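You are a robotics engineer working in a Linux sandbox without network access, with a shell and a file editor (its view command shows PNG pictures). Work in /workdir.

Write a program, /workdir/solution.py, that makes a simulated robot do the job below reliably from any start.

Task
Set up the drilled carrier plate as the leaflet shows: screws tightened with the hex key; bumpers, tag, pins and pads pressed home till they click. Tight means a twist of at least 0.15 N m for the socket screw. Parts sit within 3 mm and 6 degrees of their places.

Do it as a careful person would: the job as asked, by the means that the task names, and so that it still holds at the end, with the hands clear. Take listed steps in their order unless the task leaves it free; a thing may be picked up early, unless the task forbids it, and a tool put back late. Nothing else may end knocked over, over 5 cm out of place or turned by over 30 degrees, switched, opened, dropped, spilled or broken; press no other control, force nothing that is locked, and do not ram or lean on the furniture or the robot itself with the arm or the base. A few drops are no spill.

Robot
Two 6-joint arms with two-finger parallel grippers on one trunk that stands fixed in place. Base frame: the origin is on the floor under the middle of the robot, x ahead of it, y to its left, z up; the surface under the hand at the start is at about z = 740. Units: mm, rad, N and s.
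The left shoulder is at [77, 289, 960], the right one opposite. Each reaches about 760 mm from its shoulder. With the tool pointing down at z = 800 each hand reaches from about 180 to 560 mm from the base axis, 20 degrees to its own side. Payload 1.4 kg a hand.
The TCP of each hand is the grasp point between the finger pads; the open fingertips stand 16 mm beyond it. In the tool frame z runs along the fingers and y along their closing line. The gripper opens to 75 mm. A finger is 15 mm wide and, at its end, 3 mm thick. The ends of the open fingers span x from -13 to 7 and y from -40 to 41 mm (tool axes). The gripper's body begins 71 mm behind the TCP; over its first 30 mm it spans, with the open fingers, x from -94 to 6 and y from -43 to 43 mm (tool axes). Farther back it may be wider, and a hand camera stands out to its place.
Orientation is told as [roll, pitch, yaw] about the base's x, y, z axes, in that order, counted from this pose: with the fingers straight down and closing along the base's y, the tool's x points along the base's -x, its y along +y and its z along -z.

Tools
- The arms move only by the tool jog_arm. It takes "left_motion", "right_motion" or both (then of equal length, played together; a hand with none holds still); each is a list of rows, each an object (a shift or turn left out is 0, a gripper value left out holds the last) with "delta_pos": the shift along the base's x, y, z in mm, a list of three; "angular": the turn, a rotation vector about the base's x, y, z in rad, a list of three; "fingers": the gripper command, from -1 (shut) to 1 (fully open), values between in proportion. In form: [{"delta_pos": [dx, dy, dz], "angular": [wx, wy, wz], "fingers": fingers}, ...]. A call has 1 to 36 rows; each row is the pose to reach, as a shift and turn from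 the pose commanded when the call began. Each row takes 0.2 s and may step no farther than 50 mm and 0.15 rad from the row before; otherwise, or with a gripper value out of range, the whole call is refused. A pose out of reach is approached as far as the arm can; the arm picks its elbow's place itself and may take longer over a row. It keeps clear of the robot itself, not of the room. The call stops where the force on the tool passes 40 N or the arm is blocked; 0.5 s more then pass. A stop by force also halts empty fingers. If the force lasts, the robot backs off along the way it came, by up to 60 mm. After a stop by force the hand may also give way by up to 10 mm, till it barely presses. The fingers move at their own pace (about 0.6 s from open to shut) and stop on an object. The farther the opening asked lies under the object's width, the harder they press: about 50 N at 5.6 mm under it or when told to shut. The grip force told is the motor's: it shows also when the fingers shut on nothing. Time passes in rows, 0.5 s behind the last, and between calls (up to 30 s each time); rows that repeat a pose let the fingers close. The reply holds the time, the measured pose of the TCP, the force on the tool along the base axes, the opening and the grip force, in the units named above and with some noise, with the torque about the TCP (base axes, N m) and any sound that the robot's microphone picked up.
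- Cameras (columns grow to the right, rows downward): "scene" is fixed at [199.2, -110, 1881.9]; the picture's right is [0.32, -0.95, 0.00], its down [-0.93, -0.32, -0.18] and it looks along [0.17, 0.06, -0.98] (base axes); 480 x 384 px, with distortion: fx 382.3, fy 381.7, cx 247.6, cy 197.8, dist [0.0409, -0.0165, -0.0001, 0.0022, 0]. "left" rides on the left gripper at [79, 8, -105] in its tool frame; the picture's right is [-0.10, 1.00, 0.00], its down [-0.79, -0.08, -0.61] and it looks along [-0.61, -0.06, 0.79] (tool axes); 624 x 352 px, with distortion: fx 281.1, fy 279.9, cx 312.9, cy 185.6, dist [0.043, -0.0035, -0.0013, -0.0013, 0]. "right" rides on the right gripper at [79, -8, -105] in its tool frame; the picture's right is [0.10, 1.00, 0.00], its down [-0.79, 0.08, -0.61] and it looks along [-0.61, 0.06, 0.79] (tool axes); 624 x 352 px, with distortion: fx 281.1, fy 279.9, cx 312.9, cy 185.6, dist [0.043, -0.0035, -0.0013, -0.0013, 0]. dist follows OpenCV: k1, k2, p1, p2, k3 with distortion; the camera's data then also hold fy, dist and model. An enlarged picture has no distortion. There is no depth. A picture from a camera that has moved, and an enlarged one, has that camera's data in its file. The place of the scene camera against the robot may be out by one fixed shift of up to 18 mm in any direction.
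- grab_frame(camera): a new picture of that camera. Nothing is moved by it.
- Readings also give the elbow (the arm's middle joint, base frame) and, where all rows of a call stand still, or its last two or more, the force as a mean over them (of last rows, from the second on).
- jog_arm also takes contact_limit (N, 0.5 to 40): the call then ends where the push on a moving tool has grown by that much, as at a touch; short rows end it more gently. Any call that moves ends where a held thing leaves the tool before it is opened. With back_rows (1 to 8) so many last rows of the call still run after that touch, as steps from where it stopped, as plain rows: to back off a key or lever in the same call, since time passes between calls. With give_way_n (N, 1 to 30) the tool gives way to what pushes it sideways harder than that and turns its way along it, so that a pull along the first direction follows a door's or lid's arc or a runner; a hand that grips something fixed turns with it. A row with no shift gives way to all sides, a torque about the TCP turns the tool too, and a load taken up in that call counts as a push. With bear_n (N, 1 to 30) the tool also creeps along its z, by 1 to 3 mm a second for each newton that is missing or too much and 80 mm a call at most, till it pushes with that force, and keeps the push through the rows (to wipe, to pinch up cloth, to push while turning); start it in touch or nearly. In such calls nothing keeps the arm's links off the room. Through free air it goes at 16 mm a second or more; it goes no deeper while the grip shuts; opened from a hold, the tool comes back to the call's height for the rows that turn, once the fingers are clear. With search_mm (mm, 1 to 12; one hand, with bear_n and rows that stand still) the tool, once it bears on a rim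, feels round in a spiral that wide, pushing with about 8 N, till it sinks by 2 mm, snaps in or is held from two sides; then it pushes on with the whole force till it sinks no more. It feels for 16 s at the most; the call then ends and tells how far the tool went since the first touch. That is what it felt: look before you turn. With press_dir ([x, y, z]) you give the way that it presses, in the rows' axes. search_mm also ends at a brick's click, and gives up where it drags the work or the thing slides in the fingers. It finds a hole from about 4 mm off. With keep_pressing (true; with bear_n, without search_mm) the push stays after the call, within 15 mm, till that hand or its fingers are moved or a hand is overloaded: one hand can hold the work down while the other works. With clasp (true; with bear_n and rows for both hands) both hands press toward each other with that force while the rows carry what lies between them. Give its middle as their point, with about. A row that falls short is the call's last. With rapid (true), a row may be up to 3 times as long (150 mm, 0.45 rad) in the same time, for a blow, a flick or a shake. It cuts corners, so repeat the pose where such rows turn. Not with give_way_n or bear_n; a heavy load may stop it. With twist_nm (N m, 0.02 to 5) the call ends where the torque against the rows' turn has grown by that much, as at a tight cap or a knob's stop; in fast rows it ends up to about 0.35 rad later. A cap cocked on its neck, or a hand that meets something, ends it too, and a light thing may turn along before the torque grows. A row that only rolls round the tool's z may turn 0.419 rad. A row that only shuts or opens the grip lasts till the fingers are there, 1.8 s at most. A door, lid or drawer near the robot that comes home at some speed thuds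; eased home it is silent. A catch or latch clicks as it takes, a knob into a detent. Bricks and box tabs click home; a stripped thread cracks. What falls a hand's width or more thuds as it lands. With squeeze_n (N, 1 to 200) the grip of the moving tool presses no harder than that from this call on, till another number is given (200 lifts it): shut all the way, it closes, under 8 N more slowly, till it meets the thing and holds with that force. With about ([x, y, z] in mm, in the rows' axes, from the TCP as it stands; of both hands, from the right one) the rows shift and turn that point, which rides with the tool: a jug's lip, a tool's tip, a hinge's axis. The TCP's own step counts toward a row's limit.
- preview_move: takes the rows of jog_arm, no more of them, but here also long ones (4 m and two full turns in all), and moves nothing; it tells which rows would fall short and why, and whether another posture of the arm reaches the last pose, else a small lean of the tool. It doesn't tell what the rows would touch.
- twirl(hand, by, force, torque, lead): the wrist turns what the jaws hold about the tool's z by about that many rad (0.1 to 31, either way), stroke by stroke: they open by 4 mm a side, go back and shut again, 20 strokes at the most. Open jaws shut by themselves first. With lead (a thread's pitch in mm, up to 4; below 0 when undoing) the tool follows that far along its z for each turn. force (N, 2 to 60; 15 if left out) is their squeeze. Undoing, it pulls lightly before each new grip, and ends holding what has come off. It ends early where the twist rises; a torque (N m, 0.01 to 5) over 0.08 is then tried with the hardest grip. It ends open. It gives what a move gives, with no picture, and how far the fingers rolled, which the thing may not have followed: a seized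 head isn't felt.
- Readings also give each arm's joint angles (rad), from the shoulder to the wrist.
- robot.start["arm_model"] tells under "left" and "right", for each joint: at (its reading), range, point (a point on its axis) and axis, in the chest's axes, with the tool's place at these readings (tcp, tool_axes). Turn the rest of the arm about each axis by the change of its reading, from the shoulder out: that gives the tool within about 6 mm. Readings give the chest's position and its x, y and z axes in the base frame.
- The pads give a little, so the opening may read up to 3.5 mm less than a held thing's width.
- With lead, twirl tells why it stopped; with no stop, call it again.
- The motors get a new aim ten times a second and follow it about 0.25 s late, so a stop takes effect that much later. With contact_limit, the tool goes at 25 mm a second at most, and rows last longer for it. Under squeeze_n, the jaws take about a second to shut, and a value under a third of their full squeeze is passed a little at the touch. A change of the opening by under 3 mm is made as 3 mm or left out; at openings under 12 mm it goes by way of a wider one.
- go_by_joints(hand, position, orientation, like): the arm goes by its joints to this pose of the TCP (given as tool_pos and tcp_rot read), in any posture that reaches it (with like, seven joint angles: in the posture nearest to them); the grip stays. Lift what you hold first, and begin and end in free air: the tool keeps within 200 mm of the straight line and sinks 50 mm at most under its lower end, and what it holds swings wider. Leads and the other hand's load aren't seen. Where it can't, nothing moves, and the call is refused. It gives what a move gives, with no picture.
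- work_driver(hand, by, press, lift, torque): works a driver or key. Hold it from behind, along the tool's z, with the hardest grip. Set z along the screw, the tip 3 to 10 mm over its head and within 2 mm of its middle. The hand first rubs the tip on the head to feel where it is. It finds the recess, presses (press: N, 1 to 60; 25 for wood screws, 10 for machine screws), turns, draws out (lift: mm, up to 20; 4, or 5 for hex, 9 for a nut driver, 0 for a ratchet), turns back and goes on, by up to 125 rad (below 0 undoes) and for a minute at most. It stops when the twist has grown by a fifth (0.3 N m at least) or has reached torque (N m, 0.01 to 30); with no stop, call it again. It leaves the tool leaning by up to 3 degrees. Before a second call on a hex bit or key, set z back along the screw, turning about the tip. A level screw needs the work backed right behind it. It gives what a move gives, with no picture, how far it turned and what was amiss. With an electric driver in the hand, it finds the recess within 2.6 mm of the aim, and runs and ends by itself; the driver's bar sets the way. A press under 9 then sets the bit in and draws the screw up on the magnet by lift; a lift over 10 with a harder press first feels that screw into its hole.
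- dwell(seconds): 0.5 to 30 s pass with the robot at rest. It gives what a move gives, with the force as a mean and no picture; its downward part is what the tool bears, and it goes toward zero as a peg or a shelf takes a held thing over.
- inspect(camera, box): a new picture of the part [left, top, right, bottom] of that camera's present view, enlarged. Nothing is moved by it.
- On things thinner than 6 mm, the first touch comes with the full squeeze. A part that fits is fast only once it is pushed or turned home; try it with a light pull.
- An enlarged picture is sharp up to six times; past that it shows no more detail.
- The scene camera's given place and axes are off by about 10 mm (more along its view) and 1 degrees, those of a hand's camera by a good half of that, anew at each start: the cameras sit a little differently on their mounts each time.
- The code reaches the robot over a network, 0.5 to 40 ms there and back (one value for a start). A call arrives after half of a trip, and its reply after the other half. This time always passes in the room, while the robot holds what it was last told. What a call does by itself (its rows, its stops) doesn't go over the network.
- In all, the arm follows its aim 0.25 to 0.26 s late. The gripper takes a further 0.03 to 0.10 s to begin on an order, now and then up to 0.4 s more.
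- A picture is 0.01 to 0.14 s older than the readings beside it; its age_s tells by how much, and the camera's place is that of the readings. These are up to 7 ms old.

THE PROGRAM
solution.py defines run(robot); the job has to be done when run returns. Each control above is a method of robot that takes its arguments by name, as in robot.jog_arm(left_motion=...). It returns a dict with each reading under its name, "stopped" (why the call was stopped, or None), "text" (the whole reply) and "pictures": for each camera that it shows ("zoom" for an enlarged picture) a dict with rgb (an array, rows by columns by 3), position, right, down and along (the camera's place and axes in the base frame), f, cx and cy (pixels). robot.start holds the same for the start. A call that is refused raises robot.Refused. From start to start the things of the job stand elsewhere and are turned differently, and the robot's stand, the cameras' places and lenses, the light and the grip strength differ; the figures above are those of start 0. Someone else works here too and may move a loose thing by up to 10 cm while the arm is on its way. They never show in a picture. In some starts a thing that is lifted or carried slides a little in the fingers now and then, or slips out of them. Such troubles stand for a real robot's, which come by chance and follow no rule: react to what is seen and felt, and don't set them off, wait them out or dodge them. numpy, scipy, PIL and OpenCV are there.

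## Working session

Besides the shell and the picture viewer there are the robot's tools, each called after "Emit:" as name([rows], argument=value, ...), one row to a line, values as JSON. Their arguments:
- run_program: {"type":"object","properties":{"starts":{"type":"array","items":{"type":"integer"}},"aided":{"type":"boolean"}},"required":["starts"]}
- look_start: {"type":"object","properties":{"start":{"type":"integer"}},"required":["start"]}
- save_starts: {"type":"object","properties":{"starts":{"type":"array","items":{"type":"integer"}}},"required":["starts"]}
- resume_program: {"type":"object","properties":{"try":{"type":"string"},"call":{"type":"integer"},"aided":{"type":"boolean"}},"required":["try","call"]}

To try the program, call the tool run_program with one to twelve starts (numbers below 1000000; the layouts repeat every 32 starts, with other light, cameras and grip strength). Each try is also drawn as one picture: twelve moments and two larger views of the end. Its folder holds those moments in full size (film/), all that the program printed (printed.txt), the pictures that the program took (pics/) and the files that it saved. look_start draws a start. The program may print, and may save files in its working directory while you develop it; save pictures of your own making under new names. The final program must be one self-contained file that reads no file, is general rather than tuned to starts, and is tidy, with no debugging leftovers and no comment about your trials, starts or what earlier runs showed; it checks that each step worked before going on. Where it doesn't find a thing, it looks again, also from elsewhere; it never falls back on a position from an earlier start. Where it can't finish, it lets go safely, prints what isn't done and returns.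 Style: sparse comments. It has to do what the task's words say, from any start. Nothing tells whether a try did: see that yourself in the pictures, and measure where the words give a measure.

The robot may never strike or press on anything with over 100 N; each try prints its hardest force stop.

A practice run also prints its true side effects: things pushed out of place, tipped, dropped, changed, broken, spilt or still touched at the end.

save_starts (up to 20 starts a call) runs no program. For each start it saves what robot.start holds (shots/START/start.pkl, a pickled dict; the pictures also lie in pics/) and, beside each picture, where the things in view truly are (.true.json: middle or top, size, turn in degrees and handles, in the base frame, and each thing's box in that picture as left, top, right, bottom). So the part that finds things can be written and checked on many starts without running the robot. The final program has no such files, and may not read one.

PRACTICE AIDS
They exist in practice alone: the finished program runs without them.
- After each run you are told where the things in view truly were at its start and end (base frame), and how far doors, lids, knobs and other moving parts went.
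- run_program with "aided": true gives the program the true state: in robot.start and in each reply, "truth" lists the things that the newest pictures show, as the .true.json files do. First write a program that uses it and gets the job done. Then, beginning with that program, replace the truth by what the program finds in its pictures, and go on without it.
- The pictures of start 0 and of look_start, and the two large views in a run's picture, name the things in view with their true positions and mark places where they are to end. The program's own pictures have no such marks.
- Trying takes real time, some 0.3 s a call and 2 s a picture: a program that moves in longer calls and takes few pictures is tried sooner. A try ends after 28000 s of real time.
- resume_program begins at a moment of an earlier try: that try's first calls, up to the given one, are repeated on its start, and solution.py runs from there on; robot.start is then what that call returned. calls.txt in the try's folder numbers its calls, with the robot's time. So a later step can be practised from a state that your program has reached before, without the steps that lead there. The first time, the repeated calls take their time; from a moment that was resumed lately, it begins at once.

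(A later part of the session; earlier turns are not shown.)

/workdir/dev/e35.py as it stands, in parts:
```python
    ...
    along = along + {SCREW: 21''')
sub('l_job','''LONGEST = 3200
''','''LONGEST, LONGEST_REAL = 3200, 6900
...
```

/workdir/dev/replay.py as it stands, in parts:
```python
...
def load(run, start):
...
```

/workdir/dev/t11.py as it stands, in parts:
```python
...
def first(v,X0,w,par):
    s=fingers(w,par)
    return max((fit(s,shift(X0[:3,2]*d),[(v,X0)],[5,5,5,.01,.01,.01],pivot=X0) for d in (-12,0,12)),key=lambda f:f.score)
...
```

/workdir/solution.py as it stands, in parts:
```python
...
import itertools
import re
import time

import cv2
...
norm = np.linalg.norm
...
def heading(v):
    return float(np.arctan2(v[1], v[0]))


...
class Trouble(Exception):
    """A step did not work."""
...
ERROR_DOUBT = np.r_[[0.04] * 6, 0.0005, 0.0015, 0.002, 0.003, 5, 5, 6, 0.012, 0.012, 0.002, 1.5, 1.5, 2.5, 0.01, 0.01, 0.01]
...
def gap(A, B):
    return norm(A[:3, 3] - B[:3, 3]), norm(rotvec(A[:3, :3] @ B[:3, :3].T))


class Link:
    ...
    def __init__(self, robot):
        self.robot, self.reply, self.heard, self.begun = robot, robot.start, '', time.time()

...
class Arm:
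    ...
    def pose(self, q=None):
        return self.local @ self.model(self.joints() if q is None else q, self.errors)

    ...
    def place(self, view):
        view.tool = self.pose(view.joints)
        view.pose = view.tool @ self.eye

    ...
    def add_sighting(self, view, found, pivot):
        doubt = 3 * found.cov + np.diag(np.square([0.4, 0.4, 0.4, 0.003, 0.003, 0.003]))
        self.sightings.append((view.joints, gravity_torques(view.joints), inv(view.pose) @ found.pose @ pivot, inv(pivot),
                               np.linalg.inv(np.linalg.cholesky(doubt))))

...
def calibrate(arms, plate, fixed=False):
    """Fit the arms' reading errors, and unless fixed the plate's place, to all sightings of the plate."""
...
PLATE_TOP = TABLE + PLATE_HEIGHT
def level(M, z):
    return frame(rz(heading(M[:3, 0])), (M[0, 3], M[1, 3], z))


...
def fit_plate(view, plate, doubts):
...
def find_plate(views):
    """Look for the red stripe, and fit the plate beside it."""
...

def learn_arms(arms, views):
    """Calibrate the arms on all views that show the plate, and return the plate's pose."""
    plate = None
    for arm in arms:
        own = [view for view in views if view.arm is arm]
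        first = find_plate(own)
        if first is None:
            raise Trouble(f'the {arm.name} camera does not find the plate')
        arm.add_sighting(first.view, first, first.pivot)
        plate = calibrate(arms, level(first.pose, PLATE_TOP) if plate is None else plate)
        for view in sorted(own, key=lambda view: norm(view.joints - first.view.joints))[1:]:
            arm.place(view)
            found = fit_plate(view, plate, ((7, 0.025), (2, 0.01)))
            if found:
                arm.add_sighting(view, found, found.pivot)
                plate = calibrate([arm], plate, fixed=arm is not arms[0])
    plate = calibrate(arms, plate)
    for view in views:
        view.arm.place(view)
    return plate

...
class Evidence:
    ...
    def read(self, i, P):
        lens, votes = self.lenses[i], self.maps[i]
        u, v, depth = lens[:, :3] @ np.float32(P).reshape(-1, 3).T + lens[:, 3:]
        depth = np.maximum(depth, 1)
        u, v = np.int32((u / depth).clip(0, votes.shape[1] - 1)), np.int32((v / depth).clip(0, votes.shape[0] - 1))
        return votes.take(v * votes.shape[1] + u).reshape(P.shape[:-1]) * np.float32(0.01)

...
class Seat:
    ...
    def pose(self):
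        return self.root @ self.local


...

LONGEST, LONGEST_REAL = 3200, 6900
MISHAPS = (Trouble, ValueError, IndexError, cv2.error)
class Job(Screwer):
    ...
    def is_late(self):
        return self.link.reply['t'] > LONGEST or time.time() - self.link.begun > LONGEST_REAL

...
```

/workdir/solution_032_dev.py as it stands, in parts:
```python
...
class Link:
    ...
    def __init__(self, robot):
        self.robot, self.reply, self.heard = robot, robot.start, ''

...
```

```bash
cd /workdir; export OMP_NUM_THREADS=1 OPENBLAS_NUM_THREADS=1; cp solution.py solution_035.py; python - <<'E'
s=open('/workdir/solution_035.py').read()
a=s.index('def learn_arms(arms, views):'); b=s.index('    plate = calibrate(arms, plate)\n    for view in views:\n        view.arm.place(view)')
new='''def learn_arm(arms, arm, views, known):
    """Calibrate one arm, beginning with a sighting of the plate that its other views bear out."""
    untried = list(views)
    while first := find_plate(untried):
        untried.remove(first.view)
        if known is not None and gap(first.pose, known)[1] > 1:
            continue
        arm.add_sighting(first.view, first, first.pivot)
        plate = calibrate(arms, level(first.pose, PLATE_TOP) if known is None else known)
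        for view in sorted(views, key=lambda view: norm(view.joints - first.view.joints))[1:]:
            arm.place(view)
            found = fit_plate(view, plate, ((7, 0.025), (2, 0.01)))
            if found:
                arm.add_sighting(view, found, found.pivot)
                plate = calibrate([arm], plate, fixed=known is not None)
        if len(arm.sightings) > 2:
            return plate
        arm.sightings, arm.errors = [], np.zeros(len(ERROR_DOUBT))
        for view in views:
            arm.place(view)
    raise Trouble(f'the {arm.name} camera does not find the plate')


def learn_arms(arms, views):
    """Calibrate the arms on all views that show the plate, and return the plate's pose."""
    plate = None
    for arm in arms:
        plate = learn_arm(arms, arm, [view for view in views if view.arm is arm], plate)
'''
s=s[:a]+new+s[b:]
s=s.replace("LONGEST, LONGEST_REAL = 3200, 6900","LONGEST = 3200")
s=s.replace(" or time.time() - self.link.begun > LONGEST_REAL","")
s=s.replace("self.robot, self.reply, self.heard, self.begun = robot, robot.start, '', time.time()","self.robot, self.reply, self.heard = robot, robot.start, ''")
print([l for l in s.splitlines() if 'time.' in l or 'begun' in l])
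s=s.replace("import re\nimport time\n","import re\n")
open('/tmp/fixed.py','w').write(s)
E
python -m py_compile /tmp/fixed.py && diff solution_035.py /tmp/fixed.py | grep -c '^[<>]'; grep -n "time" /tmp/fixed.py; grep -n "^class Fit\|Fit = \|class Found" -A6 /tmp/fixed.py | head -20; SOL=/tmp/fixed.py timeout 100 python dev/replay.py runs/035_start228 228
```

```text
[]
41
2612:        """Get the key's tip into the block, each time after a gentle landing beside the hole."""
565:class Fit:
566-    def __init__(self, pose, cov, score, count):
567-        self.pose, self.cov, self.score, self.count = pose, cov, score, count
568-
569-
570-def fit(shape, M, shots, sigma, pivot=None, blockers=(), search=True, colour=None):
571-    """Fit the pose M to the shots, a list of (view, camera pose); sigma is its doubt as a twist in the pivot frame."""
--
2252:class Fitter(Handler):
2253-    plate_measured = False
2254-
2255-    def align(self, arm, seat, views, doubt, hidden=()):
2256-        """Correct the arm's pose by what the views show around this seat."""
2257-        spot, others = apply(seat.pose, (0, 0, seat.entry)), self.world.blockers(arm.held, *seat.below())
2258-
left 15 fingers 0.94 0.93 [-7.525  0.004  1.677  0.002  0.     0.001]
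right 15 fingers 0.95 0.94 [-1.445 -0.329  1.222 -0.003  0.006  0.008]
left first 016_left.png 0.67 744 [434.593  -2.588 755.196] [-0.55   3.21  -1.688]
right first 082_right.png 0.51 386 [274.713 -14.643 752.731] [  2.043   1.554 176.021]
[458.053   6.628 768.   ] [0.    0.    0.989]
left 13 [ 0.278 -0.415 -0.295 -0.112  0.699  0.988  0.662 -0.097  1.306 -0.153  0.218 -0.432 -0.853  0.357 -0.685  0.014  0.114  0.508 -1.109  0.027  0.612 -0.396] [1.2 1.7 3.6 1.9 1.6 2.3 1.9 1.6 0.7 4.4 2.2 2.8 1.6]
right 13 [ 0.77  -0.595 -0.483 -1.244 -0.719  1.77   1.023 -0.088  1.571 -0.565 -0.231  0.422 -0.632 -0.216 -0.166  0.038  0.689  0.453 -0.422 -0.375  0.842 -0.575] [0.7 3.5 4.2 2.6 2.7 3.4 3.7 2.2 1.1 2.7 2.3 2.9 2.8]
```

```bash
cd /workdir/dev; export OMP_NUM_THREADS=1 OPENBLAS_NUM_THREADS=1; cat > cmp.py <<'E'
import io, contextlib, sys
from replay import *
for s in sys.argv[1:]:
    try:
        with contextlib.redirect_stdout(io.StringIO()):
            arms,views=load(f'/workdir/runs/035_start{s}',s)
        plate=S.learn_arms(arms,views)
        print(s,plate[:2,3],round(np.degrees(S.heading(plate[:3,0])),3),[len(a.sightings) for a in arms],flush=True)
    except Exception as e: print(s,'ERR',repr(e),flush=True)
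E
L="224 225 226 227 229 230 231 232 233 234 235"
(SOL=/tmp/fixed.py timeout 100 python cmp.py $L > /tmp/new.txt 2>&1 &  SOL=/workdir/solution_035.py timeout 100 python cmp.py $L > /tmp/old.txt 2>&1; wait); paste /tmp/old.txt /tmp/new.txt; cp /tmp/fixed.py /workdir/solution.py; python -m py_compile /workdir/solution.py
```

```text
224 [457.854  39.959] -1.382 [14, 13]	224 [457.854  39.959] -1.382 [14, 13]
225 [506.619 -41.827] 0.77 [13, 14]	225 [506.619 -41.827] 0.77 [13, 14]
226 [504.417  42.651] -0.869 [14, 13]	226 [504.417  42.651] -0.869 [14, 13]
227 [501.626  11.46 ] 1.962 [14, 13]	227 [501.626  11.46 ] 1.962 [14, 13]
```

Emit:
run_program(starts=[236,237,260])

```text
start 236: the program ran to its end; ended at 1646 s after 1064 calls; force stops 0; side effects: none; picture: runs/038_start236/film.png
truly, at the start (base frame, mm): tall rest post middle [298.0, 431.0, 776.0], turned -177.0 degrees; tall rest post middle [498.0, 394.0, 750.0], turned 155.0 degrees; short rest post middle [288.0, 89.0, 766.0], turned -155.0 degrees; short rest post middle [606.0, 198.0, 766.0], turned 31.0 degrees; end guide middle [615.0, -341.0, 749.0], turned -81.0 degrees; end guide middle [548.0, -410.0, 749.0], turned 167.0 degrees; rest pad middle [287.0, -419.0, 747.0], turned -13.0 degrees; rest pad middle [476.0, -455.0, 747.0], turned 17.0 degrees; rest pad middle [583.0, -85.0, 747.0], turned 73.0 degrees; rest pad middle [285.0, -225.0, 747.0], turned 38.0 degrees; thin locating pin middle [405.0, 280.0, 792.0], turned -90.0 degrees; thick locating pin middle [506.0, 267.0, 752.0], turned -99.0 degrees; round data tag middle [291.0, 305.0, 751.0], turned 71.0 degrees; corner bumper middle [306.0, -93.0, 749.0], turned 131.0 degrees; corner bumper middle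 [421.0, -206.0, 757.0], turned 52.0 degrees; corner bumper middle [586.0, -267.0, 749.0], turned -142.0 degrees
truly, at the end (base frame, mm): tall rest post middle [498.0, 80.0, 790.0], turned -146.0 degrees; tall rest post middle [498.0, -80.0, 790.0], turned -34.0 degrees; short rest post middle [402.0, -36.0, 781.0], turned -35.0 degrees; short rest post middle [402.0, 80.0, 781.0], turned -148.0 degrees; end guide middle [450.0, 124.0, 777.0], turned 90.0 degrees; end guide middle [450.0, -124.0, 777.0], turned -90.0 degrees; rest pad middle [498.0, -80.0, 826.0], turned -87.0 degrees; rest pad middle [402.0, 80.0, 806.0], turned 33.0 degrees; rest pad middle [498.0, 80.0, 826.0], turned 12.0 degrees; rest pad middle [402.0, -36.0, 806.0], turned 99.0 degrees; thin locating pin middle [454.0, 40.0, 799.0], turned -90.0 degrees; thick locating pin middle [454.0, -40.0, 799.0], turned 105.0 degrees; round data tag middle [398.0, 26.0, 770.0], turned 42.0 degrees; corner bumper middle [380.0, 134.0, 777.0], turned 133.0 degrees; corner bumper middle [380.0, -134.0, 777.0], turned 50.0 degrees; corner bumper middle [520.0, 134.0, 777.0], turned -95.0 degrees
stopped in row 8 (left hand): the held thing left the tool; the commanded pose is now the measured one
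The plate is set up.

start 237: the program ran to its end; ended at 1638 s after 1084 calls; force stops 0; side effects: none; picture: runs/038_start237/film.png
truly, at the start (base frame, mm): tall rest post middle [338.0, 333.0, 776.0], turned -74.0 degrees; tall rest post middle [341.0, 437.0, 776.0], turned -88.0 degrees; short rest post middle [333.0, 124.0, 766.0], turned -179.0 degrees; short rest post middle [352.0, 39.0, 766.0], turned 118.0 degrees; end guide middle [640.0, -128.0, 749.0], turned 103.0 degrees; end guide middle [447.0, -473.0, 749.0], turned 72.0 degrees; rest pad middle [568.0, -201.0, 747.0], turned 33.0 degrees; rest pad middle [331.0, -28.0, 747.0], turned -46.0 degrees; rest pad middle [350.0, -106.0, 747.0], turned 9.0 degrees; rest pad middle [615.0, -417.0, 747.0], turned -55.0 degrees; thin locating pin middle [455.0, 330.0, 792.0], turned -90.0 degrees; thick locating pin middle [566.0, 310.0, 752.0], turned 88.0 degrees; round data tag middle [511.0, 425.0, 751.0], turned 130.0 degrees; corner bumper middle [330.0, -225.0, 749.0], turned 87.0 degrees; corner bumper middle [661.0, -214.0, 749.0], turned -118.0 degrees; corner bumper middle [682.0, -292.0, 749.0], turned 4.0 degrees
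truly, at the end (base frame, mm): tall rest post middle [548.0, 130.0, 790.0], turned 3.0 degrees; tall rest post middle [548.0, -30.0, 790.0], turned -87.0 degrees; end guide middle [500.0, 174.0, 777.0], turned 90.0 degrees; end guide middle [500.0, -74.0, 777.0], turned -90.0 degrees; rest pad middle [548.0, -30.0, 826.0], turned 35.0 degrees; rest pad middle [452.0, 14.0, 806.0], turned -134.0 degrees; rest pad middle [452.0, 130.0, 806.0], turned -12.0 degrees; rest pad middle [548.0, 130.0, 826.0], turned -53.0 degrees; thin locating pin middle [504.0, 90.0, 799.0], turned -51.0 degrees; thick locating pin middle [503.0, 10.0, 799.0], turned 60.0 degrees; round data tag middle [448.0, 76.0, 770.0], turned 41.0 degrees; corner bumper middle [430.0, -84.0, 777.0], turned 88.0 degrees; corner bumper middle [570.0, -84.0, 777.0], turned -133.0 degrees; corner bumper middle [570.0, 184.0, 777.0], turned -118.0 degrees; corner bumper middle [430.0, 184.0, 777.0], turned 104.0 degrees; socket screw middle [500.0, 179.0, 777.0], turned -5.0 degrees
The plate is set up.

start 260: the program ran to its end; ended at 2340 s after 1319 calls; force stops 0; side effects: setup post3 on the floor; picture: runs/038_start260/film.png
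truly, at the start (base frame, mm): tall rest post middle [297.0, 173.0, 776.0], turned -7.0 degrees; tall rest post middle [460.0, 402.0, 776.0], turned 180.0 degrees; short rest post middle [297.0, 282.0, 766.0], turned -129.0 degrees; short rest post middle [319.0, 55.0, 766.0], turned -164.0 degrees; end guide middle [309.0, -135.0, 749.0], turned -119.0 degrees; end guide middle [619.0, -240.0, 749.0], turned 75.0 degrees; rest pad middle [489.0, -427.0, 747.0], turned 40.0 degrees; rest pad middle [624.0, -84.0, 747.0], turned 85.0 degrees; rest pad middle [418.0, -282.0, 755.0], turned 35.0 degrees; rest pad middle [530.0, -334.0, 747.0], turned -179.0 degrees; thin locating pin middle [429.0, 256.0, 792.0], turned -89.0 degrees; thick locating pin middle [363.0, 406.0, 752.0], turned 166.0 degrees; round data tag middle [432.0, 202.0, 762.0], turned 85.0 degrees; corner bumper middle [526.0, -283.0, 749.0], turned -54.0 degrees; corner bumper middle [453.0, -510.0, 749.0], turned 77.0 degrees; corner bumper middle [551.0, -200.0, 749.0], turned -130.0 degrees
truly, at the end (base frame, mm): tall rest post middle [498.0, 80.0, 790.0], turned 69.0 degrees; tall rest post middle [498.0, -80.0, 790.0], turned 166.0 degrees; end guide middle [450.0, -125.0, 777.0], turned -90.0 degrees; end guide middle [450.0, 124.0, 777.0], turned 90.0 degrees; rest pad middle [498.0, -80.0, 826.0], turned 41.0 degrees; rest pad middle [624.0, -84.0, 747.0], turned 85.0 degrees; rest pad middle [498.0, 80.0, 826.0], turned -133.0 degrees; thin locating pin middle [454.0, 40.0, 799.0], turned -48.0 degrees; thick locating pin middle [454.0, -40.0, 799.0], turned 0.0 degrees; round data tag middle [398.0, 26.0, 770.0], turned 131.0 degrees; corner bumper middle [520.0, -134.0, 777.0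], turned -52.0 degrees; corner bumper middle [380.0, -134.0, 777.0], turned 77.0 degrees; corner bumper middle [380.0, 134.0, 777.0], turned -130.0 degrees; corner bumper middle [520.0, 134.0, 777.0], turned -19.0 degrees; socket screw middle [450.0, 129.0, 777.0], turned -21.0 degrees; socket screw middle [450.0, -129.0, 777.0], turned 69.0 degrees
the other hand missed the screw
stopped in row 11 (right hand): the held thing left the tool; the commanded pose is now the measured one
no gold post can be brought to its place
no gold post can be brought to its place
no gold post can be brought to its place
no gold post can be brought to its place
no gold post can be brought to its place
no gold post can be brought to its place
Not done: gold post at D, pad at D.
```

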